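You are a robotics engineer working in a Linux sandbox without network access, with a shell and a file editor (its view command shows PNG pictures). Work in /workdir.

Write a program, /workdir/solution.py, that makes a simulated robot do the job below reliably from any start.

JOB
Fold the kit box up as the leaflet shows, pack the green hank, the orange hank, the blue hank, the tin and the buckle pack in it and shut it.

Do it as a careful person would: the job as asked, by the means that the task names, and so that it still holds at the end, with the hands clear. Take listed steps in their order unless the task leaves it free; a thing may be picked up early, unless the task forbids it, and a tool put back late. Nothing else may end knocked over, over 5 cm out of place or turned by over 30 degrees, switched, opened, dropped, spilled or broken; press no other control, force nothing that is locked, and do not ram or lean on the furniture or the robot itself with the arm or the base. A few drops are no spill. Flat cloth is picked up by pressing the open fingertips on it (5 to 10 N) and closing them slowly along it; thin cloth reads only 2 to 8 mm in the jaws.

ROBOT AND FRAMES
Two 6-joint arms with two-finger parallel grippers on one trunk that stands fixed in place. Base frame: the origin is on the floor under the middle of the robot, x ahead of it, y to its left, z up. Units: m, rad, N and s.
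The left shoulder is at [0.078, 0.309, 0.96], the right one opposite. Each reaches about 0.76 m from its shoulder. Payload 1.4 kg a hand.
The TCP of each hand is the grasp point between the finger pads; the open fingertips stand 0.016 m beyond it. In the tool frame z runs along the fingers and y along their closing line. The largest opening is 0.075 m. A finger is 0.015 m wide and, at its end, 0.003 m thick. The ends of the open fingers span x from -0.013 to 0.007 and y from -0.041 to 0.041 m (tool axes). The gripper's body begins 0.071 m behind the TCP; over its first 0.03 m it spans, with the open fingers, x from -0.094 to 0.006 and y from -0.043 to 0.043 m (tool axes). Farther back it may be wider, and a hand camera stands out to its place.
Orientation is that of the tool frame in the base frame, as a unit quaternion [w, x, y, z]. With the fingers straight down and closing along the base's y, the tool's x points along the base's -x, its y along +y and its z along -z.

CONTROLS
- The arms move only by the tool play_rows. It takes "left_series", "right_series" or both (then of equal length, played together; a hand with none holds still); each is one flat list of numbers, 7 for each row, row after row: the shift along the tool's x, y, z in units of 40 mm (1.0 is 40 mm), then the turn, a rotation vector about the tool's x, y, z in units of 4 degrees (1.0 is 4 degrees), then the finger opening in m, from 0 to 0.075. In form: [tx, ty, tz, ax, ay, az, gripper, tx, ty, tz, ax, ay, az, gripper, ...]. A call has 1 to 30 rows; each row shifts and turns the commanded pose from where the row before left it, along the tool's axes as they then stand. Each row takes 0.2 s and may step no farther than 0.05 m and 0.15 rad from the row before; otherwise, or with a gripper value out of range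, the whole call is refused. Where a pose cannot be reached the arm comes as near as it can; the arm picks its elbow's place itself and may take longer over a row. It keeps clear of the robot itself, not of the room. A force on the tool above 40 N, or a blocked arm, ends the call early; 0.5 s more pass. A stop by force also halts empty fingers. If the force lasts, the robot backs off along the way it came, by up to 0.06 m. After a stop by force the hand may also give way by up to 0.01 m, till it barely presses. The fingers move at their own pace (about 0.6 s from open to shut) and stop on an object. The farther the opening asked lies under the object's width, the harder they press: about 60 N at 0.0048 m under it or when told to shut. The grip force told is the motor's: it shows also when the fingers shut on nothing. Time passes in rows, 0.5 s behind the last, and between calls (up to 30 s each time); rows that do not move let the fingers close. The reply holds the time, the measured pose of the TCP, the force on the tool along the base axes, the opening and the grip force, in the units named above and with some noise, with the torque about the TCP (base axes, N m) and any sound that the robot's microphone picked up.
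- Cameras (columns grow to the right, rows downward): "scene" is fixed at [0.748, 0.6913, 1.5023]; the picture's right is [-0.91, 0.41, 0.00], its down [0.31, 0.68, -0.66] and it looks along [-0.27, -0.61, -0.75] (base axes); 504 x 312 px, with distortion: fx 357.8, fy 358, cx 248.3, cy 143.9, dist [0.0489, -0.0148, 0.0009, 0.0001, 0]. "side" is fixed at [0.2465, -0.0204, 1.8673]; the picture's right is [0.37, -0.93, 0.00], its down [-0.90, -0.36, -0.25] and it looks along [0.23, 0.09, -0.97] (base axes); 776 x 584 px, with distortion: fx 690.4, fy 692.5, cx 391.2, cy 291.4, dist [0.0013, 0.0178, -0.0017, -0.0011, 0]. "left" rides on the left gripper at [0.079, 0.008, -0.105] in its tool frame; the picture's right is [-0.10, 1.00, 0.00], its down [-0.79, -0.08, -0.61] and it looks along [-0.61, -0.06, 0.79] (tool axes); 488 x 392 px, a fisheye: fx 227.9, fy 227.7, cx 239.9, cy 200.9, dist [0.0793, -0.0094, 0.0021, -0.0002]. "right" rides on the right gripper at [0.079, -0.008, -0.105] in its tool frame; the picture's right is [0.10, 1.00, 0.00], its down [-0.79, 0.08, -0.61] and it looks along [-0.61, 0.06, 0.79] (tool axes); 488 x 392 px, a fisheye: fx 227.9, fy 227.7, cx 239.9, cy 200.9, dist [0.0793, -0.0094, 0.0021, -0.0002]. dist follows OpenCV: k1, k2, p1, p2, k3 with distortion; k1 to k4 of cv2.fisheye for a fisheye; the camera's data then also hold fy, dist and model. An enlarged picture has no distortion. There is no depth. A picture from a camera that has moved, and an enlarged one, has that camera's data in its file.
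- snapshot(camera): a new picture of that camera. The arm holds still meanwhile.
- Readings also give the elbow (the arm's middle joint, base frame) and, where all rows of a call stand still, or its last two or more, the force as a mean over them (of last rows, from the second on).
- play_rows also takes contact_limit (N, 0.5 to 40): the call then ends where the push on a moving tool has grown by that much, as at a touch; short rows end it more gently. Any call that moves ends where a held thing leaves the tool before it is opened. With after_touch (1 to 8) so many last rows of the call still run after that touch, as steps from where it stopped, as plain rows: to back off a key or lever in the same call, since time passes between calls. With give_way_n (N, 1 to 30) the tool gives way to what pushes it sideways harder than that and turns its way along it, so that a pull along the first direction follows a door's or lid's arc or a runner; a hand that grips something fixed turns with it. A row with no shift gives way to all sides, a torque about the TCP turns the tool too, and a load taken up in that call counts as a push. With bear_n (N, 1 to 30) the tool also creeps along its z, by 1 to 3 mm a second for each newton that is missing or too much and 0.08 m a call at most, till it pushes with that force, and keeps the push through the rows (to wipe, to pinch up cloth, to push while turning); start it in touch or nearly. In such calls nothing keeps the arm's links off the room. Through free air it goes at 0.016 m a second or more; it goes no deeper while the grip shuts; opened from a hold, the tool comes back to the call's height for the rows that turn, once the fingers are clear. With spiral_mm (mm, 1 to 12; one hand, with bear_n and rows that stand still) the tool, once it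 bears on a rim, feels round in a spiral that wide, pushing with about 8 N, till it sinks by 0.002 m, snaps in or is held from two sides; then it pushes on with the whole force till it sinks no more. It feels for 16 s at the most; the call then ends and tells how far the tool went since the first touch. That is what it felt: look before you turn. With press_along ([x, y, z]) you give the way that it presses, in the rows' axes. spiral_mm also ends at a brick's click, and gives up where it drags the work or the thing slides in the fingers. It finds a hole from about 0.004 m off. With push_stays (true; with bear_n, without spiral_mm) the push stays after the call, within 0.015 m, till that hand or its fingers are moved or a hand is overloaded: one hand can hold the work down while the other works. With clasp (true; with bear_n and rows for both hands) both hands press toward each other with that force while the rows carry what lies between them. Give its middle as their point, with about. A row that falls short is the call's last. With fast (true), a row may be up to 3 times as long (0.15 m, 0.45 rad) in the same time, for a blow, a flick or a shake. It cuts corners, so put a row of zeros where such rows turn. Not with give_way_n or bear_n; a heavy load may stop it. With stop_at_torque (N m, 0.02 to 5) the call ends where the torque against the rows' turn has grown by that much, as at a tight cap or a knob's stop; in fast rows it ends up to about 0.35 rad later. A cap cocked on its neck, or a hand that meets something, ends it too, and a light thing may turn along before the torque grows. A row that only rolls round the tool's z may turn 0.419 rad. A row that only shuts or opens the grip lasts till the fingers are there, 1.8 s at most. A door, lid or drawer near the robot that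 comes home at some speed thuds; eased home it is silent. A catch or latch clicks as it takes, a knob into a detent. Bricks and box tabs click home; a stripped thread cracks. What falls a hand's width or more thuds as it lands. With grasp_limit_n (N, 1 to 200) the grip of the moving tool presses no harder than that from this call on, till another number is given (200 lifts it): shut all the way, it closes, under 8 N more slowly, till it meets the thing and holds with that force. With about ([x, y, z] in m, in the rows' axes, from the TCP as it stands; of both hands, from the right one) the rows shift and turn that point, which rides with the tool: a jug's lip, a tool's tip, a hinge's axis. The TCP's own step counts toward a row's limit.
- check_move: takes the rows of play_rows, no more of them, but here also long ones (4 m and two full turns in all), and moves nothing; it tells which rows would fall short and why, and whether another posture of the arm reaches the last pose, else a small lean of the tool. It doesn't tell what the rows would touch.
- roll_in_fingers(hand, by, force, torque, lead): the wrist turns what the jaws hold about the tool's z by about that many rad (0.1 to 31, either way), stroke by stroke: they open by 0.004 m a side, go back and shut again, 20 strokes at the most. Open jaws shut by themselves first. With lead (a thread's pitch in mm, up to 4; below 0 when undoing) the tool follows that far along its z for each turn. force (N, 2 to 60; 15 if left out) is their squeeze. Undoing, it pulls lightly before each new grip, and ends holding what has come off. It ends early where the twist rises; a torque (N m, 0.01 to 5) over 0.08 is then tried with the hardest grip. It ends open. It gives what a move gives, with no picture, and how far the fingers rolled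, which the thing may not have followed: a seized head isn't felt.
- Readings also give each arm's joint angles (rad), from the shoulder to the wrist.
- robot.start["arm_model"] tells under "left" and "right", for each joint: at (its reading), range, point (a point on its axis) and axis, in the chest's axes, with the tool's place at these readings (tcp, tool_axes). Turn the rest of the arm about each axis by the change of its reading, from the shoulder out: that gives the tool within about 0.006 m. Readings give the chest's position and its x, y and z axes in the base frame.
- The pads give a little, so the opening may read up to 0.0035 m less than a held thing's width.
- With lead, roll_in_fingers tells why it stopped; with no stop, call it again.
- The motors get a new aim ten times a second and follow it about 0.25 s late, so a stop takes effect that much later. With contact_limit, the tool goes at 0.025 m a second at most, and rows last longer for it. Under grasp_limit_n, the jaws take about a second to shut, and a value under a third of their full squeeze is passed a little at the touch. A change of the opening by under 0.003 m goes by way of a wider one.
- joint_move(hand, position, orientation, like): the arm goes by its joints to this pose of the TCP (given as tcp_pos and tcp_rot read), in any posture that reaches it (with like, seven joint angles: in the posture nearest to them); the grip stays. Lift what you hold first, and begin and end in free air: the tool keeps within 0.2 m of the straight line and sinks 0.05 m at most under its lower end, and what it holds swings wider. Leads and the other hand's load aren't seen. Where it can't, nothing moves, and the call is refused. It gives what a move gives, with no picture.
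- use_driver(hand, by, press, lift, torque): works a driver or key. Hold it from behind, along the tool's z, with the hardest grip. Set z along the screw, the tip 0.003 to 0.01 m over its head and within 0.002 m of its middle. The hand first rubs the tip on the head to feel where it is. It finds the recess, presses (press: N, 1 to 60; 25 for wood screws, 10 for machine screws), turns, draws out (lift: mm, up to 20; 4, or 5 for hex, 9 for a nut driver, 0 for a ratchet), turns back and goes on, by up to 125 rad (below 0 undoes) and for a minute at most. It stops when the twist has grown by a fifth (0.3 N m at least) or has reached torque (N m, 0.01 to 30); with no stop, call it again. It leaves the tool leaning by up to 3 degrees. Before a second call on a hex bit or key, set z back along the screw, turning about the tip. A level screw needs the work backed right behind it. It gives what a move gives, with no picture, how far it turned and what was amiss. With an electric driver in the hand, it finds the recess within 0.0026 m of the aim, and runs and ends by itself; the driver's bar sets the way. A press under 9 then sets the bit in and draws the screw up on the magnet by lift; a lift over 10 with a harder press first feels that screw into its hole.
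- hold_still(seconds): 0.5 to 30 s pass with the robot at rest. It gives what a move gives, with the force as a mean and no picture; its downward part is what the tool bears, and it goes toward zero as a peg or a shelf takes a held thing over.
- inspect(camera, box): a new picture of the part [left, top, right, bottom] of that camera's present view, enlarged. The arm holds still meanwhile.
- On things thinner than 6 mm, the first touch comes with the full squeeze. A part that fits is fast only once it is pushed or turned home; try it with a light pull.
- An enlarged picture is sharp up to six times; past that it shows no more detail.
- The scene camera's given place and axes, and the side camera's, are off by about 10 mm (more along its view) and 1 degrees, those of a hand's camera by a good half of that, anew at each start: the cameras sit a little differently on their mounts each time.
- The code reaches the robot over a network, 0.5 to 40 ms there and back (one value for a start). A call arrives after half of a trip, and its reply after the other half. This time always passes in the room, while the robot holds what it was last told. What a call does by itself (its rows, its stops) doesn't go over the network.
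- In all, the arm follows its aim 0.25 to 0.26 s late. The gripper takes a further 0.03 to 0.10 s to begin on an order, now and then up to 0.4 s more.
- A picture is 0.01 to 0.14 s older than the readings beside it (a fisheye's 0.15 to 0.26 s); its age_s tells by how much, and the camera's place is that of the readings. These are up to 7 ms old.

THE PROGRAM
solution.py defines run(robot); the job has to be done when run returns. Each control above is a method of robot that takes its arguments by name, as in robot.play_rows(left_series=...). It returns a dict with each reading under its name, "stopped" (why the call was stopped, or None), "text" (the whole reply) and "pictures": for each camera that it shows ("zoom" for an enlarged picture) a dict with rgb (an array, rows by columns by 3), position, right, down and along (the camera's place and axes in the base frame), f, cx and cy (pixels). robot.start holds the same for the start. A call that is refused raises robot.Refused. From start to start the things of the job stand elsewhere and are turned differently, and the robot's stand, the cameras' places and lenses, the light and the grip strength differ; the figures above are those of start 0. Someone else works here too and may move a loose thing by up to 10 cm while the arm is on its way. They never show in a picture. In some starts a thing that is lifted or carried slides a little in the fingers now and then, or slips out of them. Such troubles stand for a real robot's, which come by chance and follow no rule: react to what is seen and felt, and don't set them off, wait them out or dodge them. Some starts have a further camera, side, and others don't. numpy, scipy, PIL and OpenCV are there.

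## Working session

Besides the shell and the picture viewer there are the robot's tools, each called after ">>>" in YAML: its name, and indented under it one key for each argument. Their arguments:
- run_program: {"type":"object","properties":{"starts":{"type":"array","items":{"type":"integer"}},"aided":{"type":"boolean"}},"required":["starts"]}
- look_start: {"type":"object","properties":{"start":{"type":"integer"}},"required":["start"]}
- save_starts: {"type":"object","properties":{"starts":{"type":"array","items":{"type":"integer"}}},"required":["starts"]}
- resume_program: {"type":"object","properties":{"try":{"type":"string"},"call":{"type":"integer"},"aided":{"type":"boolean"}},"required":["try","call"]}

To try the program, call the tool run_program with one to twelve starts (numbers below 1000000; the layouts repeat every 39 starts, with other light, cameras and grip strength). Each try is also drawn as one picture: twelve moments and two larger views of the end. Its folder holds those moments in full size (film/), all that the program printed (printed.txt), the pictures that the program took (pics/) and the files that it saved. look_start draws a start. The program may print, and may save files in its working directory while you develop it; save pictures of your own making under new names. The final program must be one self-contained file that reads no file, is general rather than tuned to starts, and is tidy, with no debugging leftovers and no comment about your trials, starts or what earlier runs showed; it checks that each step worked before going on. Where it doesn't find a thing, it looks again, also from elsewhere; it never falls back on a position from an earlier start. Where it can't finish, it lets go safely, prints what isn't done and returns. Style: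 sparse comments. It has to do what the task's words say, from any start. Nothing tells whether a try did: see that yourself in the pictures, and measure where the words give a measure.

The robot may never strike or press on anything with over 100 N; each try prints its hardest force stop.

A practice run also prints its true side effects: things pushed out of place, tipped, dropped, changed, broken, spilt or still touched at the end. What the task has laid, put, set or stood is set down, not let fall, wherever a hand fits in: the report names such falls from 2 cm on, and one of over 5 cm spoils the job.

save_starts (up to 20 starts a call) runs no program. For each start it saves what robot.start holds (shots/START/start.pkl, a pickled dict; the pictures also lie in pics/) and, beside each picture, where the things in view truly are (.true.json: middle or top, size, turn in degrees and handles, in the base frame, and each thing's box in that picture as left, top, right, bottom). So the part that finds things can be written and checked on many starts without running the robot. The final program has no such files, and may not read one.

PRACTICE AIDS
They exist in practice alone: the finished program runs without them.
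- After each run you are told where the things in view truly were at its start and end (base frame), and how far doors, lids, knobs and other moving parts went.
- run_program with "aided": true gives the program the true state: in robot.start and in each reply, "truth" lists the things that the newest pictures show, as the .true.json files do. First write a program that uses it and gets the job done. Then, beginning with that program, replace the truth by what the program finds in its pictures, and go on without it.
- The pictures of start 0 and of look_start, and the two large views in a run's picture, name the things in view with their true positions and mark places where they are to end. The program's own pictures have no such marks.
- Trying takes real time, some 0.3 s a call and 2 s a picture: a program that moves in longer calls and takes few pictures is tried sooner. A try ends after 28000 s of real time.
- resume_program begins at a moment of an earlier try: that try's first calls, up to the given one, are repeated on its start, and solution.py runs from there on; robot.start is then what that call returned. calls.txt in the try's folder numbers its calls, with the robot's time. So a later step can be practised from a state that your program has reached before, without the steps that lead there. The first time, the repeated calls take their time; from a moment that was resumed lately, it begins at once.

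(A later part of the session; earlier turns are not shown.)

>>> run_program:
  starts: [1,5,6,12,16,18,24,25,26,32,36,37]

```text
start 1: the program ran to its end; ended at 6 s after 9 calls; force stops 0; side effects: none; picture: runs/075_start1/film.png
truly, at the start (base frame, m): kit box middle [0.514, 0.044, 0.741], turned 19.0 degrees; green hank middle [0.577, -0.301, 0.75], turned -21.0 degrees; kit box inside top [0.514, 0.045, 0.743], turned 19.0 degrees; orange hank middle [0.432, -0.267, 0.75], turned 51.0 degrees; blue hank middle [0.351, 0.372, 0.75], turned -178.0 degrees; tin middle [0.638, -0.233, 0.749], turned -93.0 degrees; buckle pack middle [0.565, 0.406, 0.749], turned -170.0 degrees; kit box left lid wing middle [0.332, 0.207, 0.741], turned to 0.0 degrees (shut 90.0, open 0.0); kit box left back ear middle [0.358, 0.103, 0.741], turned to 0.0 degrees (shut 90.0, open 0.0); kit box left front ear middle [0.429, -0.1, 0.741], turned to -0.0 degrees (shut 90.0, open 0.0); kit box left side middle [0.393, 0.001, 0.741], turned to 0.0 degrees (shut 90.0, open 0.0); kit box lid middle [0.444, 0.243, 0.741], turned to 0.0 degrees (shut 90.0, open 0.0); kit box back wall middle [0.478, 0.146, 0.741], turned to -0.0 degrees (shut 90.0, open 0.0); kit box lid flap middle [0.411, 0.336, 0.741], turned to 0.0 degrees (shut 90.0, open 0.0); kit box front wall middle [0.55, -0.058, 0.741], turned to -0.0 degrees (shut 90.0, open 0.0); kit box wall top middle [0.56, -0.087, 0.741], turned to -0.0 degrees (shut 90.0, open 0.0)
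truly, at the end (base frame, m): kit box middle [0.514, 0.044, 0.741], turned 19.0 degrees; green hank middle [0.577, -0.301, 0.75], turned -21.0 degrees; kit box inside top [0.514, 0.045, 0.743], turned 19.0 degrees; orange hank middle [0.432, -0.267, 0.75], turned 51.0 degrees; blue hank middle [0.351, 0.372, 0.75], turned -178.0 degrees; tin middle [0.638, -0.233, 0.749], turned -93.0 degrees; buckle pack middle [0.565, 0.406, 0.749], turned -170.0 degrees; kit box left lid wing middle [0.332, 0.207, 0.741], turned to 0.0 degrees (shut 90.0, open 0.0); kit box lid middle [0.444, 0.243, 0.741], turned to 0.0 degrees (shut 90.0, open 0.0); kit box left back ear middle [0.358, 0.103, 0.741], turned to 0.0 degrees (shut 90.0, open 0.0); kit box left front ear middle [0.429, -0.1, 0.741], turned to -0.0 degrees (shut 90.0, open 0.0); kit box back wall middle [0.478, 0.146, 0.741], turned to -0.0 degrees (shut 90.0, open 0.0); kit box lid flap middle [0.411, 0.336, 0.741], turned to 0.0 degrees (shut 90.0, open 0.0); kit box right lid wing middle [0.554, 0.285, 0.741], turned to 0.0 degrees (shut 90.0, open 0.0); kit box left side middle [0.393, 0.001, 0.741], turned to 0.0 degrees (shut 90.0, open 0.0); kit box inner wall middle [0.57, -0.114, 0.741], turned to -0.0 degrees (shut 90.0, open 0.0)
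truly, parts that move: kit box left lid wing turns from 90 (shut) to 0 (open) degrees: 0 at the start, 0 to 0 on the way, 0 at the end; kit box left back ear turns from 90 (shut) to 0 (open) degrees: 0 at the start, 0 to 0 on the way, 0 at the end; kit box left front ear turns from 90 (shut) to 0 (open) degrees: -0 at the start, -0 to -0 on the way, -0 at the end; kit box left side turns from 90 (shut) to 0 (open) degrees: 0 at the start, 0 to 0 on the way, 0 at the end; kit box lid turns from 90 (shut) to 0 (open) degrees: 0 at the start, 0 to 0 on the way, 0 at the end; kit box back wall turns from 90 (shut) to 0 (open) degrees: -0 at the start, -0 to -0 on the way, -0 at the end; kit box lid flap turns from 90 (shut) to 0 (open) degrees: 0 at the start, 0 to 0 on the way, 0 at the end; kit box front wall turns from 90 (shut) to 0 (open) degrees: -0 at the start, -0 to -0 on the way, -0 at the end

start 5: the program ran to its end; ended at 5 s after 9 calls; force stops 0; side effects: none; picture: runs/075_start5/film.png
truly, at the start (base frame, m): kit box middle [0.456, -0.006, 0.741], turned 32.0 degrees; green hank middle [0.445, -0.262, 0.75], turned 174.0 degrees; kit box inside top [0.455, -0.005, 0.743], turned 32.0 degrees; orange hank middle [0.683, -0.222, 0.75], turned -101.0 degrees; blue hank middle [0.503, 0.492, 0.75], turned 86.0 degrees; tin middle [0.555, -0.308, 0.749], turned -31.0 degrees; buckle pack middle [0.393, 0.402, 0.749], turned 126.0 degrees; kit box left front ear middle [0.406, -0.166, 0.741], turned to -0.0 degrees (shut 90.0, open 0.0); kit box left side middle [0.348, -0.075, 0.741], turned to 0.0 degrees (shut 90.0, open 0.0); kit box front wall middle [0.514, -0.098, 0.741], turned to -0.0 degrees (shut 90.0, open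 0.0); kit box lid middle [0.343, 0.172, 0.741], turned to 0.0 degrees (shut 90.0, open 0.0); kit box wall top middle [0.53, -0.123, 0.741], turned to -0.0 degrees (shut 90.0, open 0.0); kit box left lid wing middle [0.242, 0.112, 0.741], turned to 0.0 degrees (shut 90.0, open 0.0); kit box left back ear middle [0.291, 0.016, 0.741], turned to 0.0 degrees (shut 90.0, open 0.0); kit box inner wall middle [0.546, -0.148, 0.741], turned to -0.0 degrees (shut 90.0, open 0.0); kit box lid flap middle [0.29, 0.255, 0.741], turned to 0.0 degrees (shut 90.0, open 0.0)
truly, at the end (base frame, m): kit box middle [0.456, -0.006, 0.741], turned 32.0 degrees; green hank middle [0.445, -0.262, 0.75], turned 174.0 degrees; kit box inside top [0.455, -0.005, 0.743], turned 32.0 degrees; orange hank middle [0.683, -0.222, 0.75], turned -101.0 degrees; blue hank middle [0.503, 0.492, 0.75], turned 86.0 degrees; tin middle [0.555, -0.308, 0.749], turned -31.0 degrees; buckle pack middle [0.393, 0.402, 0.749], turned 126.0 degrees; kit box lid middle [0.343, 0.172, 0.741], turned to 0.0 degrees (shut 90.0, open 0.0); kit box left front ear middle [0.406, -0.166, 0.741], turned to -0.0 degrees (shut 90.0, open 0.0); kit box right lid wing middle [0.441, 0.238, 0.741], turned to 0.0 degrees (shut 90.0, open 0.0); kit box lid flap middle [0.29, 0.255, 0.741], turned to 0.0 degrees (shut 90.0, open 0.0); kit box back wall middle [0.398, 0.085, 0.741], turned to -0.0 degrees (shut 90.0, open 0.0); kit box left side middle [0.348, -0.075, 0.741], turned to 0.0 degrees (shut 90.0, open 0.0); kit box right back ear middle [0.507, 0.153, 0.741], turned to 0.0 degrees (shut 90.0, open 0.0); kit box left lid wing middle [0.242, 0.112, 0.741], turned to 0.0 degrees (shut 90.0, open 0.0); kit box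 front wall middle [0.514, -0.098, 0.741], turned to -0.0 degrees (shut 90.0, open 0.0)
truly, parts that move: kit box left front ear turns from 90 (shut) to 0 (open) degrees: -0 at the start, -0 to -0 on the way, -0 at the end; kit box left side turns from 90 (shut) to 0 (open) degrees: 0 at the start, 0 to 0 on the way, 0 at the end; kit box front wall turns from 90 (shut) to 0 (open) degrees: -0 at the start, -0 to -0 on the way, -0 at the end; kit box lid turns from 90 (shut) to 0 (open) degrees: 0 at the start, 0 to 0 on the way, 0 at the end; kit box wall top turns from 90 (shut) to 0 (open) degrees: -0 at the start, -0 to -0 on the way, -0 at the end; kit box left lid wing turns from 90 (shut) to 0 (open) degrees: 0 at the start, 0 to 0 on the way, 0 at the end; kit box left back ear turns from 90 (shut) to 0 (open) degrees: 0 at the start, 0 to 0 on the way, 0 at the end; kit box inner wall turns from 90 (shut) to 0 (open) degrees: -0 at the start, -0 to -0 on the way, -0 at the end

start 6: the program ran to its end; ended at 6 s after 9 calls; force stops 0; side effects: none; picture: runs/075_start6/film.png
truly, at the start (base frame, m): kit box middle [0.299, 0.002, 0.741], turned 163.0 degrees; green hank middle [0.329, -0.424, 0.75], turned -4.0 degrees; kit box inside top [0.299, 0.0, 0.743], turned 163.0 degrees; orange hank middle [0.521, -0.23, 0.75], turned 163.0 degrees; blue hank middle [0.322, 0.381, 0.75], turned 47.0 degrees; tin middle [0.344, -0.364, 0.749], turned -163.0 degrees; buckle pack middle [0.428, 0.278, 0.749], turned 98.0 degrees; kit box lid middle [0.238, -0.201, 0.741], turned to -0.0 degrees (shut 90.0, open 0.0); kit box back wall middle [0.268, -0.102, 0.741], turned to -0.0 degrees (shut 90.0, open 0.0); kit box front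 wall middle [0.33, 0.105, 0.741], turned to -0.0 degrees (shut 90.0, open 0.0); kit box left lid wing middle [0.35, -0.238, 0.741], turned to 0.0 degrees (shut 90.0, open 0.0); kit box wall top middle [0.339, 0.134, 0.741], turned to -0.0 degrees (shut 90.0, open 0.0); kit box right side middle [0.176, 0.039, 0.741], turned to -0.0 degrees (shut 90.0, open 0.0); kit box right front ear middle [0.208, 0.141, 0.741], turned to -0.0 degrees (shut 90.0, open 0.0); kit box left back ear middle [0.391, -0.138, 0.741], turned to 0.0 degrees (shut 90.0, open 0.0); kit box lid flap middle [0.21, -0.295, 0.741], turned to 0.0 degrees (shut 90.0, open 0.0)
truly, at the end (base frame, m): kit box middle [0.299, 0.002, 0.741], turned 163.0 degrees; green hank middle [0.329, -0.424, 0.75], turned -4.0 degrees; kit box inside top [0.299, 0.0, 0.743], turned 163.0 degrees; orange hank middle [0.521, -0.23, 0.75], turned 163.0 degrees; blue hank middle [0.322, 0.381, 0.75], turned 47.0 degrees; tin middle [0.344, -0.364, 0.749], turned -163.0 degrees; buckle pack middle [0.428, 0.278, 0.749], turned 98.0 degrees; kit box inner wall middle [0.347, 0.162, 0.741], turned to -0.0 degrees (shut 90.0, open 0.0); kit box left lid wing middle [0.35, -0.238, 0.741], turned to 0.0 degrees (shut 90.0, open 0.0); kit box left back ear middle [0.391, -0.138, 0.741], turned to 0.0 degrees (shut 90.0, open 0.0); kit box wall top middle [0.339, 0.134, 0.741], turned to -0.0 degrees (shut 90.0, open 0.0); kit box front wall middle [0.33, 0.105, 0.741], turned to -0.0 degrees (shut 90.0, open 0.0); kit box lid middle [0.238, -0.201, 0.741], turned to -0.0 degrees (shut 90.0, open 0.0); kit box back wall middle [0.268, -0.102, 0.741], turned to -0.0 degrees (shut 90.0, open 0.0); kit box left front ear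 middle [0.453, 0.068, 0.741], turned to -0.0 degrees (shut 90.0, open 0.0); kit box left side middle [0.422, -0.035, 0.741], turned to 0.0 degrees (shut 90.0, open 0.0)
truly, parts that move: kit box lid turns from 90 (shut) to 0 (open) degrees: -0 at the start, -0 to -0 on the way, -0 at the end; kit box back wall turns from 90 (shut) to 0 (open) degrees: -0 at the start, -0 to -0 on the way, -0 at the end; kit box front wall turns from 90 (shut) to 0 (open) degrees: -0 at the start, -0 to -0 on the way, -0 at the end; kit box left lid wing turns from 90 (shut) to 0 (open) degrees: 0 at the start, 0 to 0 on the way, 0 at the end; kit box wall top turns from 90 (shut) to 0 (open) degrees: -0 at the start, -0 to -0 on the way, -0 at the end; kit box right side turns from 90 (shut) to 0 (open) degrees: -0 at the start, -0 to -0 on the way, -0 at the end; kit box right front ear turns from 90 (shut) to 0 (open) degrees: -0 at the start, -0 to -0 on the way, -0 at the end; kit box left back ear turns from 90 (shut) to 0 (open) degrees: 0 at the start, 0 to 0 on the way, 0 at the end

start 12: the program crashed; ended at 1 s after 1 calls; force stops 0; side effects: none; picture: runs/075_start12/film.png
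truly, at the start (base frame, m): kit box middle [0.45, -0.138, 0.741], turned 12.0 degrees; green hank middle [0.353, -0.415, 0.75], turned -113.0 degrees; kit box inside top [0.45, -0.136, 0.743], turned 12.0 degrees; orange hank middle [0.637, -0.359, 0.75], turned -97.0 degrees; blue hank middle [0.525, 0.328, 0.75], turned 59.0 degrees; tin middle [0.432, -0.438, 0.749], turned 148.0 degrees; buckle pack middle [0.601, 0.227, 0.749], turned -122.0 degrees; cord end fuser plug middle [0.38, 0.503, 0.83], turned 180.0 degrees; kit box left front ear middle [0.348, -0.27, 0.741], turned to -0.0 degrees (shut 90.0, open 0.0); kit box left side middle [0.325, -0.165, 0.741], turned to 0.0 degrees (shut 90.0, open 0.0); kit box front wall middle [0.474, -0.244, 0.741], turned to -0.0 degrees (shut 90.0, open 0.0); kit box wall top middle [0.48, -0.273, 0.741], turned to -0.0 degrees (shut 90.0, open 0.0); charging pad plug middle [0.1, 0.503, 0.83], turned 180.0 degrees; kit box inner wall middle [0.486, -0.301, 0.741], turned to -0.0 degrees (shut 90.0, open 0.0); cord end fuser cord middle [0.379, 0.591, 0.76]; kit box left back ear middle [0.302, -0.06, 0.741], turned to 0.0 degrees (shut 90.0, open 0.0)
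truly, at the end (base frame, m): kit box middle [0.45, -0.138, 0.741], turned 12.0 degrees; green hank middle [0.353, -0.415, 0.75], turned -113.0 degrees; kit box inside top [0.45, -0.136, 0.743], turned 12.0 degrees; orange hank middle [0.637, -0.359, 0.75], turned -97.0 degrees; blue hank middle [0.525, 0.328, 0.75], turned 59.0 degrees; tin middle [0.432, -0.438, 0.749], turned 148.0 degrees; buckle pack middle [0.601, 0.227, 0.749], turned -122.0 degrees; cord end fuser plug middle [0.38, 0.503, 0.83], turned 180.0 degrees; kit box left front ear middle [0.348, -0.27, 0.741], turned to -0.0 degrees (shut 90.0, open 0.0); kit box left side middle [0.325, -0.165, 0.741], turned to 0.0 degrees (shut 90.0, open 0.0); kit box inner wall middle [0.486, -0.301, 0.741], turned to -0.0 degrees (shut 90.0, open 0.0); kit box wall top middle [0.48, -0.273, 0.741], turned to -0.0 degrees (shut 90.0, open 0.0); kit box front wall middle [0.474, -0.244, 0.741], turned to -0.0 degrees (shut 90.0, open 0.0); kit box lid flap middle [0.383, 0.165, 0.741], turned to -0.0 degrees (shut 90.0, open 0.0); charging pad plug middle [0.1, 0.503, 0.83], turned 180.0 degrees; cord end fuser cord middle [0.379, 0.591, 0.76]
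truly, parts that move: kit box left front ear turns from 90 (shut) to 0 (open) degrees: -0 at the start, -0 to -0 on the way, -0 at the end; kit box left side turns from 90 (shut) to 0 (open) degrees: 0 at the start, 0 to 0 on the way, 0 at the end; kit box front wall turns from 90 (shut) to 0 (open) degrees: -0 at the start, -0 to -0 on the way, -0 at the end; kit box wall top turns from 90 (shut) to 0 (open) degrees: -0 at the start, -0 to -0 on the way, -0 at the end; kit box inner wall turns from 90 (shut) to 0 (open) degrees: -0 at the start, -0 to -0 on the way, -0 at the end; kit box left back ear turns from 90 (shut) to 0 (open) degrees: 0 at the start, 0 to 0 on the way, 0 at the end; kit box lid flap turns from 90 (shut) to 0 (open) degrees: -0 at the start, -0 to -0 on the way, -0 at the end
Traceback (most recent call last):
  File "solution.py", line 5, in run
    g.go({h:Key(np.array(p)*[1,sg,1],turn(EZ,-sg*yaw)@turn(EY,-pitch)@DOWN,OPEN) for h,sg in zip(HANDS,(1,-1))})
    ~~~~^^^^^^^^^^^^^^^^^^^^^^^^^^^^^^^^^^^^^^^^^^^^^^^^^^^^^^^^^^^^^^^^^^^^^^^^^^^^^^^^^^^^^^^^^^^^^^^^^^^^^^^^
  File "/workdir/src/d_rig.py", line 243, in go
    self.play(paths, **({"fast": True} if speed > 1 else {}))
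    ~~~~~~~~~^^^^^^^^^^^^^^^^^^^^^^^^^^^^^^^^^^^^^^^^^^^^^^^^
  File "/workdir/src/d_rig.py", line 121, in play
    self.send({h: np.array(Q) for h, Q in sent.items()}, widths, **options)
    ~~~~~~~~~^^^^^^^^^^^^^^^^^^^^^^^^^^^^^^^^^^^^^^^^^^^^^^^^^^^^^^^^^^^^^^
  File "/workdir/src/d_rig.py", line 97, in send
    raise Stopped(why)
<run_path>.Stopped: an arm fell short of its aim

start 16: the program crashed; ended at 1 s after 1 calls; force stops 0; side effects: none; picture: runs/075_start16/film.png
truly, at the start (base frame, m): kit box middle [0.4, -0.119, 0.741], turned 26.0 degrees; green hank middle [0.548, -0.423, 0.75], turned -46.0 degrees; kit box inside top [0.399, -0.117, 0.743], turned 26.0 degrees; orange hank middle [0.348, -0.423, 0.75], turned -165.0 degrees; blue hank middle [0.463, 0.298, 0.75], turned -166.0 degrees; tin middle [0.445, -0.402, 0.749], turned -69.0 degrees; buckle pack middle [0.489, 0.215, 0.749], turned -47.0 degrees; cord end fuser plug middle [0.33, 0.553, 0.83], turned 180.0 degrees; kit box left front ear middle [0.333, -0.272, 0.741], turned to -0.0 degrees (shut 90.0, open 0.0); kit box left side middle [0.285, -0.175, 0.741], turned to 0.0 degrees (shut 90.0, open 0.0); kit box front wall middle [0.448, -0.216, 0.741], turned to -0.0 degrees (shut 90.0, open 0.0); cord end fuser cord middle [0.329, 0.641, 0.76]; kit box lid flap middle [0.263, 0.159, 0.741], turned to 0.0 degrees (shut 90.0, open 0.0); kit box wall top middle [0.461, -0.243, 0.741], turned to -0.0 degrees (shut 90.0, open 0.0); kit box inner wall middle [0.474, -0.269, 0.741], turned to -0.0 degrees (shut 90.0, open 0.0); kit box left back ear middle [0.238, -0.079, 0.741], turned to 0.0 degrees (shut 90.0, open 0.0)
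truly, at the end (base frame, m): kit box middle [0.4, -0.119, 0.741], turned 26.0 degrees; green hank middle [0.548, -0.423, 0.75], turned -46.0 degrees; kit box inside top [0.399, -0.117, 0.743], turned 26.0 degrees; orange hank middle [0.348, -0.423, 0.75], turned -165.0 degrees; blue hank middle [0.463, 0.298, 0.75], turned -166.0 degrees; tin middle [0.445, -0.402, 0.749], turned -69.0 degrees; buckle pack middle [0.489, 0.215, 0.749], turned -47.0 degrees; kit box left front ear middle [0.333, -0.272, 0.741], turned to -0.0 degrees (shut 90.0, open 0.0); cord end fuser plug middle [0.33, 0.553, 0.83], turned 180.0 degrees; kit box left side middle [0.285, -0.175, 0.741], turned to 0.0 degrees (shut 90.0, open 0.0); kit box wall top middle [0.461, -0.243, 0.741], turned to -0.0 degrees (shut 90.0, open 0.0); kit box inner wall middle [0.474, -0.269, 0.741], turned to -0.0 degrees (shut 90.0, open 0.0); kit box front wall middle [0.448, -0.216, 0.741], turned to -0.0 degrees (shut 90.0, open 0.0); kit box lid flap middle [0.263, 0.159, 0.741], turned to 0.0 degrees (shut 90.0, open 0.0); kit box right lid wing middle [0.41, 0.126, 0.741], turned to 0.0 degrees (shut 90.0, open 0.0); kit box lid middle [0.307, 0.071, 0.741], turned to -0.0 degrees (shut 90.0, open 0.0)
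truly, parts that move: kit box left front ear turns from 90 (shut) to 0 (open) degrees: -0 at the start, -0 to -0 on the way, -0 at the end; kit box left side turns from 90 (shut) to 0 (open) degrees: 0 at the start, 0 to 0 on the way, 0 at the end; kit box front wall turns from 90 (shut) to 0 (open) degrees: -0 at the start, -0 to -0 on the way, -0 at the end; kit box lid flap turns from 90 (shut) to 0 (open) degrees: 0 at the start, 0 to 0 on the way, 0 at the end; kit box wall top turns from 90 (shut) to 0 (open) degrees: -0 at the start, -0 to -0 on the way, -0 at the end; kit box inner wall turns from 90 (shut) to 0 (open) degrees: -0 at the start, -0 to -0 on the way, -0 at the end; kit box left back ear turns from 90 (shut) to 0 (open) degrees: 0 at the start, 0 to 0 on the way, 0 at the end; kit box right lid wing turns from 90 (shut) to 0 (open) degrees: 0 at the start, 0 to 0 on the way, 0 at the end
Traceback (most recent call last):
  File "solution.py", line 5, in run
    g.go({h:Key(np.array(p)*[1,sg,1],turn(EZ,-sg*yaw)@turn(EY,-pitch)@DOWN,OPEN) for h,sg in zip(HANDS,(1,-1))})
    ~~~~^^^^^^^^^^^^^^^^^^^^^^^^^^^^^^^^^^^^^^^^^^^^^^^^^^^^^^^^^^^^^^^^^^^^^^^^^^^^^^^^^^^^^^^^^^^^^^^^^^^^^^^^
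  File "/workdir/src/d_rig.py", line 243, in go
    self.play(paths, **({"fast": True} if speed > 1 else {}))
    ~~~~~~~~~^^^^^^^^^^^^^^^^^^^^^^^^^^^^^^^^^^^^^^^^^^^^^^^^
  File "/workdir/src/d_rig.py", line 121, in play
    self.send({h: np.array(Q) for h, Q in sent.items()}, widths, **options)
    ~~~~~~~~~^^^^^^^^^^^^^^^^^^^^^^^^^^^^^^^^^^^^^^^^^^^^^^^^^^^^^^^^^^^^^^
  File "/workdir/src/d_rig.py", line 97, in send
    raise Stopped(why)
<run_path>.Stopped: an arm fell short of its aim

start 18: the program ran to its end; ended at 6 s after 9 calls; force stops 0; side effects: none; picture: runs/075_start18/film.png
truly, at the start (base frame, m): kit box middle [0.473, -0.064, 0.741], turned -26.0 degrees; green hank middle [0.657, -0.342, 0.75], turned -140.0 degrees; kit box inside top [0.474, -0.062, 0.743], turned -26.0 degrees; orange hank middle [0.524, -0.341, 0.75], turned 86.0 degrees; blue hank middle [0.382, 0.307, 0.75], turned 166.0 degrees; tin middle [0.461, -0.333, 0.749], turned -96.0 degrees; buckle pack middle [0.534, 0.377, 0.749], turned 147.0 degrees; kit box left back ear middle [0.406, 0.09, 0.741], turned to 0.0 degrees (shut 90.0, open 0.0); kit box left side middle [0.358, -0.006, 0.741], turned to 0.0 degrees (shut 90.0, open 0.0); kit box inner wall middle [0.399, -0.214, 0.741], turned to -0.0 degrees (shut 90.0, open 0.0); kit box wall top middle [0.412, -0.187, 0.741], turned to -0.0 degrees (shut 90.0, open 0.0); kit box front wall middle [0.425, -0.16, 0.741], turned to -0.0 degrees (shut 90.0, open 0.0); kit box left front ear middle [0.311, -0.103, 0.741], turned to -0.0 degrees (shut 90.0, open 0.0); kit box left lid wing middle [0.463, 0.181, 0.741], turned to 0.0 degrees (shut 90.0, open 0.0); kit box back wall middle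 [0.521, 0.033, 0.741], turned to -0.0 degrees (shut 90.0, open 0.0); kit box right front ear middle [0.54, -0.217, 0.741], turned to -0.0 degrees (shut 90.0, open 0.0)
truly, at the end (base frame, m): kit box middle [0.473, -0.064, 0.741], turned -26.0 degrees; green hank middle [0.657, -0.342, 0.75], turned -140.0 degrees; kit box inside top [0.474, -0.062, 0.743], turned -26.0 degrees; orange hank middle [0.524, -0.341, 0.75], turned 86.0 degrees; blue hank middle [0.382, 0.307, 0.75], turned 166.0 degrees; tin middle [0.461, -0.333, 0.749], turned -96.0 degrees; buckle pack middle [0.534, 0.377, 0.749], turned 147.0 degrees; kit box inner wall middle [0.399, -0.214, 0.741], turned to -0.0 degrees (shut 90.0, open 0.0); kit box wall top middle [0.412, -0.187, 0.741], turned to -0.0 degrees (shut 90.0, open 0.0); kit box front wall middle [0.425, -0.16, 0.741], turned to -0.0 degrees (shut 90.0, open 0.0); kit box left lid wing middle [0.463, 0.181, 0.741], turned to 0.0 degrees (shut 90.0, open 0.0); kit box left back ear middle [0.406, 0.09, 0.741], turned to 0.0 degrees (shut 90.0, open 0.0); kit box left front ear middle [0.311, -0.103, 0.741], turned to -0.0 degrees (shut 90.0, open 0.0); kit box right front ear middle [0.54, -0.217, 0.741], turned to -0.0 degrees (shut 90.0, open 0.0); kit box left side middle [0.358, -0.006, 0.741], turned to 0.0 degrees (shut 90.0, open 0.0); kit box lid middle [0.567, 0.126, 0.741], turned to 0.0 degrees (shut 90.0, open 0.0)
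truly, parts that move: kit box left back ear turns from 90 (shut) to 0 (open) degrees: 0 at the start, 0 to 0 on the way, 0 at the end; kit box left side turns from 90 (shut) to 0 (open) degrees: 0 at the start, 0 to 0 on the way, 0 at the end; kit box inner wall turns from 90 (shut) to 0 (open) degrees: -0 at the start, -0 to -0 on the way, -0 at the end; kit box wall top turns from 90 (shut) to 0 (open) degrees: -0 at the start, -0 to -0 on the way, -0 at the end; kit box front wall turns from 90 (shut) to 0 (open) degrees: -0 at the start, -0 to -0 on the way, -0 at the end; kit box left front ear turns from 90 (shut) to 0 (open) degrees: -0 at the start, -0 to -0 on the way, -0 at the end; kit box left lid wing turns from 90 (shut) to 0 (open) degrees: 0 at the start, 0 to 0 on the way, 0 at the end; kit box back wall turns from 90 (shut) to 0 (open) degrees: -0 at the start, -0 to -0 on the way, -0 at the end

start 24: the program ran to its end; ended at 6 s after 9 calls; force stops 0; side effects: none; picture: runs/075_start24/film.png
truly, at the start (base frame, m): kit box middle [0.303, -0.057, 0.741], turned -21.0 degrees; green hank middle [0.255, -0.397, 0.75], turned -1.0 degrees; kit box inside top [0.304, -0.055, 0.743], turned -21.0 degrees; orange hank middle [0.346, -0.339, 0.75], turned 85.0 degrees; blue hank middle [0.271, 0.329, 0.75], turned -105.0 degrees; tin middle [0.428, -0.459, 0.749], turned -76.0 degrees; buckle pack middle [0.53, 0.323, 0.749], turned 40.0 degrees; kit box left back ear middle [0.223, 0.09, 0.741], turned to 0.0 degrees (shut 90.0, open 0.0); kit box back wall middle [0.343, 0.044, 0.741], turned to -0.0 degrees (shut 90.0, open 0.0); kit box left side middle [0.184, -0.01, 0.741], turned to 0.0 degrees (shut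 90.0, open 0.0); kit box inner wall middle [0.242, -0.213, 0.741], turned to -0.0 degrees (shut 90.0, open 0.0); kit box wall top middle [0.253, -0.185, 0.741], turned to -0.0 degrees (shut 90.0, open 0.0); kit box right front ear middle [0.383, -0.204, 0.741], turned to -0.0 degrees (shut 90.0, open 0.0); kit box front wall middle [0.264, -0.157, 0.741], turned to -0.0 degrees (shut 90.0, open 0.0); kit box left lid wing middle [0.272, 0.186, 0.741], turned to 0.0 degrees (shut 90.0, open 0.0); kit box lid middle [0.381, 0.14, 0.741], turned to 0.0 degrees (shut 90.0, open 0.0)
truly, at the end (base frame, m): kit box middle [0.303, -0.057, 0.741], turned -21.0 degrees; green hank middle [0.255, -0.397, 0.75], turned -1.0 degrees; kit box inside top [0.304, -0.055, 0.743], turned -21.0 degrees; orange hank middle [0.346, -0.339, 0.75], turned 85.0 degrees; blue hank middle [0.271, 0.329, 0.75], turned -105.0 degrees; tin middle [0.428, -0.459, 0.749], turned -76.0 degrees; buckle pack middle [0.53, 0.323, 0.749], turned 40.0 degrees; kit box right front ear middle [0.383, -0.204, 0.741], turned to -0.0 degrees (shut 90.0, open 0.0); kit box lid flap middle [0.417, 0.232, 0.741], turned to 0.0 degrees (shut 90.0, open 0.0); kit box lid middle [0.381, 0.14, 0.741], turned to 0.0 degrees (shut 90.0, open 0.0); kit box right side middle [0.423, -0.104, 0.741], turned to 0.0 degrees (shut 90.0, open 0.0); kit box left lid wing middle [0.272, 0.186, 0.741], turned to 0.0 degrees (shut 90.0, open 0.0); kit box front wall middle [0.264, -0.157, 0.741], turned to -0.0 degrees (shut 90.0, open 0.0); kit box wall top middle [0.253, -0.185, 0.741], turned to -0.0 degrees (shut 90.0, open 0.0); kit box inner wall middle [0.242, -0.213, 0.741], turned to -0.0 degrees (shut 90.0, open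 0.0); kit box right lid wing middle [0.491, 0.1, 0.741], turned to 0.0 degrees (shut 90.0, open 0.0)
truly, parts that move: kit box left back ear turns from 90 (shut) to 0 (open) degrees: 0 at the start, 0 to 0 on the way, 0 at the end; kit box back wall turns from 90 (shut) to 0 (open) degrees: -0 at the start, -0 to -0 on the way, -0 at the end; kit box left side turns from 90 (shut) to 0 (open) degrees: 0 at the start, 0 to 0 on the way, 0 at the end; kit box inner wall turns from 90 (shut) to 0 (open) degrees: -0 at the start, -0 to -0 on the way, -0 at the end; kit box wall top turns from 90 (shut) to 0 (open) degrees: -0 at the start, -0 to -0 on the way, -0 at the end; kit box right front ear turns from 90 (shut) to 0 (open) degrees: -0 at the start, -0 to -0 on the way, -0 at the end; kit box front wall turns from 90 (shut) to 0 (open) degrees: -0 at the start, -0 to -0 on the way, -0 at the end; kit box left lid wing turns from 90 (shut) to 0 (open) degrees: 0 at the start, 0 to 0 on the way, 0 at the end

start 25: the program ran to its end; ended at 6 s after 9 calls; force stops 0; side effects: none; picture: runs/075_start25/film.png
truly, at the start (base frame, m): kit box middle [0.495, -0.087, 0.741], turned 22.0 degrees; green hank middle [0.608, -0.353, 0.75], turned -115.0 degrees; kit box inside top [0.494, -0.085, 0.743], turned 22.0 degrees; orange hank middle [0.391, -0.342, 0.75], turned -80.0 degrees; blue hank middle [0.488, 0.341, 0.75], turned 159.0 degrees; tin middle [0.508, -0.373, 0.749], turned 98.0 degrees; buckle pack middle [0.633, 0.281, 0.749], turned 81.0 degrees; kit box left lid wing middle [0.306, 0.069, 0.741], turned to 0.0 degrees (shut 90.0, open 0.0); kit box lid middle [0.417, 0.109, 0.741], turned to 0.0 degrees (shut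 90.0, open 0.0); kit box lid flap middle [0.38, 0.201, 0.741], turned to 0.0 degrees (shut 90.0, open 0.0); kit box left back ear middle [0.336, -0.035, 0.741], turned to 0.0 degrees (shut 90.0, open 0.0); kit box left side middle [0.376, -0.135, 0.741], turned to 0.0 degrees (shut 90.0, open 0.0); kit box back wall middle [0.455, 0.014, 0.741], turned to -0.0 degrees (shut 90.0, open 0.0); kit box left front ear middle [0.416, -0.234, 0.741], turned to -0.0 degrees (shut 90.0, open 0.0); kit box right lid wing middle [0.524, 0.156, 0.741], turned to 0.0 degrees (shut 90.0, open 0.0); kit box right back ear middle [0.574, 0.06, 0.741], turned to 0.0 degrees (shut 90.0, open 0.0)
truly, at the end (base frame, m): kit box middle [0.495, -0.087, 0.741], turned 22.0 degrees; green hank middle [0.608, -0.353, 0.75], turned -115.0 degrees; kit box inside top [0.494, -0.085, 0.743], turned 22.0 degrees; orange hank middle [0.391, -0.342, 0.75], turned -80.0 degrees; blue hank middle [0.488, 0.341, 0.75], turned 159.0 degrees; tin middle [0.508, -0.373, 0.749], turned 98.0 degrees; buckle pack middle [0.633, 0.281, 0.749], turned 81.0 degrees; kit box lid flap middle [0.38, 0.201, 0.741], turned to 0.0 degrees (shut 90.0, open 0.0); kit box left front ear middle [0.416, -0.234, 0.741], turned to -0.0 degrees (shut 90.0, open 0.0); kit box left side middle [0.376, -0.135, 0.741], turned to 0.0 degrees (shut 90.0, open 0.0); kit box lid middle [0.417, 0.109, 0.741], turned to 0.0 degrees (shut 90.0, open 0.0); kit box right lid wing middle [0.524, 0.156, 0.741], turned to 0.0 degrees (shut 90.0, open 0.0); kit box left lid wing middle [0.306, 0.069, 0.741], turned to 0.0 degrees (shut 90.0, open 0.0); kit box front wall middle [0.535, -0.188, 0.741], turned to -0.0 degrees (shut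 90.0, open 0.0); kit box wall top middle [0.546, -0.215, 0.741], turned to -0.0 degrees (shut 90.0, open 0.0); kit box left back ear middle [0.336, -0.035, 0.741], turned to 0.0 degrees (shut 90.0, open 0.0)
truly, parts that move: kit box left lid wing turns from 90 (shut) to 0 (open) degrees: 0 at the start, 0 to 0 on the way, 0 at the end; kit box lid turns from 90 (shut) to 0 (open) degrees: 0 at the start, 0 to 0 on the way, 0 at the end; kit box lid flap turns from 90 (shut) to 0 (open) degrees: 0 at the start, 0 to 0 on the way, 0 at the end; kit box left back ear turns from 90 (shut) to 0 (open) degrees: 0 at the start, 0 to 0 on the way, 0 at the end; kit box left side turns from 90 (shut) to 0 (open) degrees: 0 at the start, 0 to 0 on the way, 0 at the end; kit box back wall turns from 90 (shut) to 0 (open) degrees: -0 at the start, -0 to -0 on the way, -0 at the end; kit box left front ear turns from 90 (shut) to 0 (open) degrees: -0 at the start, -0 to -0 on the way, -0 at the end; kit box right lid wing turns from 90 (shut) to 0 (open) degrees: 0 at the start, 0 to 0 on the way, 0 at the end

start 26: the program crashed; ended at 1 s after 1 calls; force stops 0; side effects: none; picture: runs/075_start26/film.png
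truly, at the start (base frame, m): kit box middle [0.31, 0.036, 0.741], turned 9.0 degrees; green hank middle [0.34, -0.294, 0.75], turned -68.0 degrees; kit box inside top [0.31, 0.038, 0.743], turned 9.0 degrees; orange hank middle [0.345, -0.393, 0.75], turned 166.0 degrees; blue hank middle [0.198, 0.424, 0.75], turned 52.0 degrees; tin middle [0.505, -0.218, 0.749], turned -161.0 degrees; buckle pack middle [0.336, 0.442, 0.749], turned -165.0 degrees; kit box inner wall middle [0.336, -0.129, 0.741], turned to -0.0 degrees (shut 90.0, open 0.0); kit box wall top middle [0.331, -0.1, 0.741], turned to -0.0 degrees (shut 90.0, open 0.0); kit box front wall middle [0.327, -0.071, 0.741], turned to -0.0 degrees (shut 90.0, open 0.0); kit box left front ear middle [0.2, -0.09, 0.741], turned to -0.0 degrees (shut 90.0, open 0.0); cord end fuser plug middle [0.23, 0.653, 0.83], turned 180.0 degrees; kit box right front ear middle [0.453, -0.05, 0.741], turned to -0.0 degrees (shut 90.0, open 0.0); kit box lid flap middle [0.262, 0.342, 0.741], turned to 0.0 degrees (shut 90.0, open 0.0); kit box left side middle [0.183, 0.017, 0.741], turned to 0.0 degrees (shut 90.0, open 0.0); kit box right side middle [0.437, 0.056, 0.741], turned to 0.0 degrees (shut 90.0, open 0.0)
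truly, at the end (base frame, m): kit box middle [0.31, 0.036, 0.741], turned 9.0 degrees; green hank middle [0.34, -0.294, 0.75], turned -68.0 degrees; kit box inside top [0.31, 0.038, 0.743], turned 9.0 degrees; orange hank middle [0.345, -0.393, 0.75], turned 166.0 degrees; blue hank middle [0.198, 0.424, 0.75], turned 52.0 degrees; tin middle [0.505, -0.218, 0.749], turned -161.0 degrees; buckle pack middle [0.336, 0.442, 0.749], turned -165.0 degrees; kit box lid flap middle [0.262, 0.342, 0.741], turned to 0.0 degrees (shut 90.0, open 0.0); kit box right lid wing middle [0.393, 0.267, 0.741], turned to 0.0 degrees (shut 90.0, open 0.0); kit box lid middle [0.277, 0.245, 0.741], turned to 0.0 degrees (shut 90.0, open 0.0); kit box inner wall middle [0.336, -0.129, 0.741], turned to -0.0 degrees (shut 90.0, open 0.0); kit box wall top middle [0.331, -0.1, 0.741], turned to -0.0 degrees (shut 90.0, open 0.0); kit box left lid wing middle [0.161, 0.23, 0.741], turned to 0.0 degrees (shut 90.0, open 0.0); kit box back wall middle [0.293, 0.143, 0.741], turned to -0.0 degrees (shut 90.0, open 0.0); kit box right back ear middle [0.42, 0.162, 0.741], turned to 0.0 degrees (shut 90.0, open 0.0); kit box front wall middle [0.327, -0.071, 0.741], turned to -0.0 degrees (shut 90.0, open 0.0)
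truly, parts that move: kit box inner wall turns from 90 (shut) to 0 (open) degrees: -0 at the start, -0 to -0 on the way, -0 at the end; kit box wall top turns from 90 (shut) to 0 (open) degrees: -0 at the start, -0 to -0 on the way, -0 at the end; kit box front wall turns from 90 (shut) to 0 (open) degrees: -0 at the start, -0 to -0 on the way, -0 at the end; kit box left front ear turns from 90 (shut) to 0 (open) degrees: -0 at the start, -0 to -0 on the way, -0 at the end; kit box right front ear turns from 90 (shut) to 0 (open) degrees: -0 at the start, -0 to -0 on the way, -0 at the end; kit box lid flap turns from 90 (shut) to 0 (open) degrees: 0 at the start, 0 to 0 on the way, 0 at the end; kit box left side turns from 90 (shut) to 0 (open) degrees: 0 at the start, 0 to 0 on the way, 0 at the end; kit box right side turns from 90 (shut) to 0 (open) degrees: 0 at the start, 0 to 0 on the way, 0 at the end
Traceback (most recent call last):
  File "solution.py", line 5, in run
    g.go({h:Key(np.array(p)*[1,sg,1],turn(EZ,-sg*yaw)@turn(EY,-pitch)@DOWN,OPEN) for h,sg in zip(HANDS,(1,-1))})
    ~~~~^^^^^^^^^^^^^^^^^^^^^^^^^^^^^^^^^^^^^^^^^^^^^^^^^^^^^^^^^^^^^^^^^^^^^^^^^^^^^^^^^^^^^^^^^^^^^^^^^^^^^^^^
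  File "/workdir/src/d_rig.py", line 243, in go
    self.play(paths, **({"fast": True} if speed > 1 else {}))
    ~~~~~~~~~^^^^^^^^^^^^^^^^^^^^^^^^^^^^^^^^^^^^^^^^^^^^^^^^
  File "/workdir/src/d_rig.py", line 121, in play
    self.send({h: np.array(Q) for h, Q in sent.items()}, widths, **options)
    ~~~~~~~~~^^^^^^^^^^^^^^^^^^^^^^^^^^^^^^^^^^^^^^^^^^^^^^^^^^^^^^^^^^^^^^
  File "/workdir/src/d_rig.py", line 97, in send
    raise Stopped(why)
<run_path>.Stopped: an arm fell short of its aim

start 32: the program ran to its end; ended at 5 s after 9 calls; force stops 0; side effects: none; picture: runs/075_start32/film.png
truly, at the start (base frame, m): kit box middle [0.503, 0.058, 0.741], turned -178.0 degrees; green hank middle [0.45, -0.37, 0.75], turned -122.0 degrees; kit box inside top [0.503, 0.056, 0.743], turned -178.0 degrees; orange hank middle [0.549, -0.488, 0.75], turned 168.0 degrees; blue hank middle [0.374, 0.252, 0.75], turned -97.0 degrees; tin middle [0.591, -0.414, 0.749], turned 74.0 degrees; buckle pack middle [0.643, 0.319, 0.749], turned 69.0 degrees; kit box right side middle [0.375, 0.053, 0.741], turned to 0.0 degrees (shut 90.0, open 0.0); kit box right front ear middle [0.371, 0.161, 0.741], turned to -0.0 degrees (shut 90.0, open 0.0); kit box right lid wing middle [0.394, -0.161, 0.741], turned to 0.0 degrees (shut 90.0, open 0.0); kit box right back ear middle [0.379, -0.054, 0.741], turned to 0.0 degrees (shut 90.0, open 0.0); kit box front wall middle [0.499, 0.166, 0.741], turned to -0.0 degrees (shut 90.0, open 0.0); kit box lid flap middle [0.515, -0.251, 0.741], turned to 0.0 degrees (shut 90.0, open 0.0); kit box wall top middle [0.498, 0.196, 0.741], turned to -0.0 degrees (shut 90.0, open 0.0); kit box lid middle [0.511,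 -0.153, 0.741], turned to 0.0 degrees (shut 90.0, open 0.0); kit box inner wall middle [0.497, 0.226, 0.741], turned to -0.0 degrees (shut 90.0, open 0.0)
truly, at the end (base frame, m): kit box middle [0.503, 0.058, 0.741], turned -178.0 degrees; green hank middle [0.45, -0.37, 0.75], turned -122.0 degrees; kit box inside top [0.503, 0.056, 0.743], turned -178.0 degrees; orange hank middle [0.549, -0.488, 0.75], turned 168.0 degrees; blue hank middle [0.374, 0.252, 0.75], turned -97.0 degrees; tin middle [0.591, -0.414, 0.749], turned 74.0 degrees; buckle pack middle [0.643, 0.319, 0.749], turned 69.0 degrees; kit box right front ear middle [0.371, 0.161, 0.741], turned to -0.0 degrees (shut 90.0, open 0.0); kit box right lid wing middle [0.394, -0.161, 0.741], turned to 0.0 degrees (shut 90.0, open 0.0); kit box wall top middle [0.498, 0.196, 0.741], turned to -0.0 degrees (shut 90.0, open 0.0); kit box inner wall middle [0.497, 0.226, 0.741], turned to -0.0 degrees (shut 90.0, open 0.0); kit box front wall middle [0.499, 0.166, 0.741], turned to -0.0 degrees (shut 90.0, open 0.0); kit box lid middle [0.511, -0.153, 0.741], turned to 0.0 degrees (shut 90.0, open 0.0); kit box lid flap middle [0.515, -0.251, 0.741], turned to 0.0 degrees (shut 90.0, open 0.0); kit box right side middle [0.375, 0.053, 0.741], turned to 0.0 degrees (shut 90.0, open 0.0); kit box right back ear middle [0.379, -0.054, 0.741], turned to 0.0 degrees (shut 90.0, open 0.0)
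truly, parts that move: kit box right side turns from 90 (shut) to 0 (open) degrees: 0 at the start, 0 to 0 on the way, 0 at the end; kit box right front ear turns from 90 (shut) to 0 (open) degrees: -0 at the start, -0 to -0 on the way, -0 at the end; kit box right lid wing turns from 90 (shut) to 0 (open) degrees: 0 at the start, 0 to 0 on the way, 0 at the end; kit box right back ear turns from 90 (shut) to 0 (open) degrees: 0 at the start, 0 to 0 on the way, 0 at the end; kit box front wall turns from 90 (shut) to 0 (open) degrees: -0 at the start, -0 to -0 on the way, -0 at the end; kit box lid flap turns from 90 (shut) to 0 (open) degrees: 0 at the start, 0 to 0 on the way, 0 at the end; kit box wall top turns from 90 (shut) to 0 (open) degrees: -0 at the start, -0 to -0 on the way, -0 at the end; kit box lid turns from 90 (shut) to 0 (open) degrees: 0 at the start, 0 to 0 on the way, 0 at the end

start 36: the program ran to its end; ended at 5 s after 9 calls; force stops 0; side effects: none; picture: runs/075_start36/film.png
truly, at the start (base frame, m): kit box middle [0.485, 0.112, 0.741], turned 144.0 degrees; green hank middle [0.313, -0.373, 0.75], turned 164.0 degrees; kit box inside top [0.484, 0.111, 0.743], turned 144.0 degrees; orange hank middle [0.327, -0.281, 0.75], turned -55.0 degrees; blue hank middle [0.352, 0.331, 0.75], turned -174.0 degrees; tin middle [0.512, -0.319, 0.749], turned 2.0 degrees; buckle pack middle [0.499, 0.42, 0.749], turned -85.0 degrees; kit box lid flap middle [0.302, -0.138, 0.741], turned to 0.0 degrees (shut 90.0, open 0.0); kit box right back ear middle [0.318, 0.101, 0.741], turned to 0.0 degrees (shut 90.0, open 0.0); kit box right side middle [0.381, 0.188, 0.741], turned to 0.0 degrees (shut 90.0, open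 0.0); kit box lid middle [0.36, -0.058, 0.741], turned to 0.0 degrees (shut 90.0, open 0.0); kit box right lid wing middle [0.263, 0.008, 0.741], turned to 0.0 degrees (shut 90.0, open 0.0); kit box left lid wing middle [0.453, -0.13, 0.741], turned to 0.0 degrees (shut 90.0, open 0.0); kit box right front ear middle [0.445, 0.275, 0.741], turned to -0.0 degrees (shut 90.0, open 0.0); kit box back wall middle [0.421, 0.025, 0.741], turned to -0.0 degrees (shut 90.0, open 0.0); kit box left back ear middle [0.524, -0.05, 0.741], turned to 0.0 degrees (shut 90.0, open 0.0)
truly, at the end (base frame, m): kit box middle [0.485, 0.112, 0.741], turned 144.0 degrees; green hank middle [0.313, -0.373, 0.75], turned 164.0 degrees; kit box inside top [0.484, 0.111, 0.743], turned 144.0 degrees; orange hank middle [0.327, -0.281, 0.75], turned -55.0 degrees; blue hank middle [0.352, 0.331, 0.75], turned -174.0 degrees; tin middle [0.512, -0.319, 0.749], turned 2.0 degrees; buckle pack middle [0.499, 0.42, 0.749], turned -85.0 degrees; kit box right side middle [0.381, 0.188, 0.741], turned to 0.0 degrees (shut 90.0, open 0.0); kit box right front ear middle [0.445, 0.275, 0.741], turned to -0.0 degrees (shut 90.0, open 0.0); kit box lid flap middle [0.302, -0.138, 0.741], turned to 0.0 degrees (shut 90.0, open 0.0); kit box left lid wing middle [0.453, -0.13, 0.741], turned to 0.0 degrees (shut 90.0, open 0.0); kit box right back ear middle [0.318, 0.101, 0.741], turned to 0.0 degrees (shut 90.0, open 0.0); kit box lid middle [0.36, -0.058, 0.741], turned to 0.0 degrees (shut 90.0, open 0.0); kit box front wall middle [0.549, 0.199, 0.741], turned to -0.0 degrees (shut 90.0, open 0.0); kit box back wall middle [0.421, 0.025, 0.741], turned to -0.0 degrees (shut 90.0, open 0.0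); kit box wall top middle [0.566, 0.224, 0.741], turned to -0.0 degrees (shut 90.0, open 0.0)
truly, parts that move: kit box lid flap turns from 90 (shut) to 0 (open) degrees: 0 at the start, 0 to 0 on the way, 0 at the end; kit box right back ear turns from 90 (shut) to 0 (open) degrees: 0 at the start, 0 to 0 on the way, 0 at the end; kit box right side turns from 90 (shut) to 0 (open) degrees: 0 at the start, 0 to 0 on the way, 0 at the end; kit box lid turns from 90 (shut) to 0 (open) degrees: 0 at the start, 0 to 0 on the way, 0 at the end; kit box right lid wing turns from 90 (shut) to 0 (open) degrees: 0 at the start, 0 to 0 on the way, 0 at the end; kit box left lid wing turns from 90 (shut) to 0 (open) degrees: 0 at the start, 0 to 0 on the way, 0 at the end; kit box right front ear turns from 90 (shut) to 0 (open) degrees: -0 at the start, -0 to -0 on the way, -0 at the end; kit box back wall turns from 90 (shut) to 0 (open) degrees: -0 at the start, -0 to -0 on the way, -0 at the end

start 37: the program ran to its end; ended at 6 s after 9 calls; force stops 0; side effects: none; picture: runs/075_start37/film.png
truly, at the start (base frame, m): kit box middle [0.303, 0.04, 0.741], turned -12.0 degrees; green hank middle [0.458, -0.256, 0.75], turned -77.0 degrees; kit box inside top [0.304, 0.042, 0.743], turned -12.0 degrees; orange hank middle [0.222, -0.251, 0.75], turned -154.0 degrees; blue hank middle [0.337, 0.492, 0.75], turned 89.0 degrees; tin middle [0.348, -0.305, 0.749], turned -19.0 degrees; buckle pack middle [0.496, 0.39, 0.749], turned -66.0 degrees; kit box front wall middle [0.281, -0.066, 0.741], turned to -0.0 degrees (shut 90.0, open 0.0); kit box wall top middle [0.275, -0.095, 0.741], turned to -0.0 degrees (shut 90.0, open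 0.0); kit box inner wall middle [0.269, -0.124, 0.741], turned to -0.0 degrees (shut 90.0, open 0.0); kit box back wall middle [0.326, 0.146, 0.741], turned to -0.0 degrees (shut 90.0, open 0.0); kit box left back ear middle [0.201, 0.172, 0.741], turned to 0.0 degrees (shut 90.0, open 0.0); kit box left front ear middle [0.156, -0.039, 0.741], turned to -0.0 degrees (shut 90.0, open 0.0); kit box lid middle [0.347, 0.247, 0.741], turned to 0.0 degrees (shut 90.0, open 0.0); kit box left lid wing middle [0.233, 0.274, 0.741], turned to 0.0 degrees (shut 90.0, open 0.0); kit box right front ear middle [0.406, -0.092, 0.741], turned to -0.0 degrees (shut 90.0, open 0.0)
truly, at the end (base frame, m): kit box middle [0.303, 0.04, 0.741], turned -12.0 degrees; green hank middle [0.458, -0.256, 0.75], turned -77.0 degrees; kit box inside top [0.304, 0.042, 0.743], turned -12.0 degrees; orange hank middle [0.222, -0.251, 0.75], turned -154.0 degrees; blue hank middle [0.337, 0.492, 0.75], turned 89.0 degrees; tin middle [0.348, -0.305, 0.749], turned -19.0 degrees; buckle pack middle [0.496, 0.39, 0.749], turned -66.0 degrees; kit box lid middle [0.347, 0.247, 0.741], turned to 0.0 degrees (shut 90.0, open 0.0); kit box back wall middle [0.326, 0.146, 0.741], turned to -0.0 degrees (shut 90.0, open 0.0); kit box right lid wing middle [0.463, 0.225, 0.741], turned to 0.0 degrees (shut 90.0, open 0.0); kit box right front ear middle [0.406, -0.092, 0.741], turned to -0.0 degrees (shut 90.0, open 0.0); kit box right back ear middle [0.451, 0.118, 0.741], turned to 0.0 degrees (shut 90.0, open 0.0); kit box inner wall middle [0.269, -0.124, 0.741], turned to -0.0 degrees (shut 90.0, open 0.0); kit box lid flap middle [0.368, 0.343, 0.741], turned to 0.0 degrees (shut 90.0, open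 0.0); kit box wall top middle [0.275, -0.095, 0.741], turned to -0.0 degrees (shut 90.0, open 0.0); kit box left lid wing middle [0.233, 0.274, 0.741], turned to 0.0 degrees (shut 90.0, open 0.0)
truly, parts that move: kit box front wall turns from 90 (shut) to 0 (open) degrees: -0 at the start, -0 to -0 on the way, -0 at the end; kit box wall top turns from 90 (shut) to 0 (open) degrees: -0 at the start, -0 to -0 on the way, -0 at the end; kit box inner wall turns from 90 (shut) to 0 (open) degrees: -0 at the start, -0 to -0 on the way, -0 at the end; kit box back wall turns from 90 (shut) to 0 (open) degrees: -0 at the start, -0 to -0 on the way, -0 at the end; kit box left back ear turns from 90 (shut) to 0 (open) degrees: 0 at the start, 0 to 0 on the way, 0 at the end; kit box left front ear turns from 90 (shut) to 0 (open) degrees: -0 at the start, -0 to -0 on the way, -0 at the end; kit box lid turns from 90 (shut) to 0 (open) degrees: 0 at the start, 0 to 0 on the way, 0 at the end; kit box left lid wing turns from 90 (shut) to 0 (open) degrees: 0 at the start, 0 to 0 on the way, 0 at the end
```

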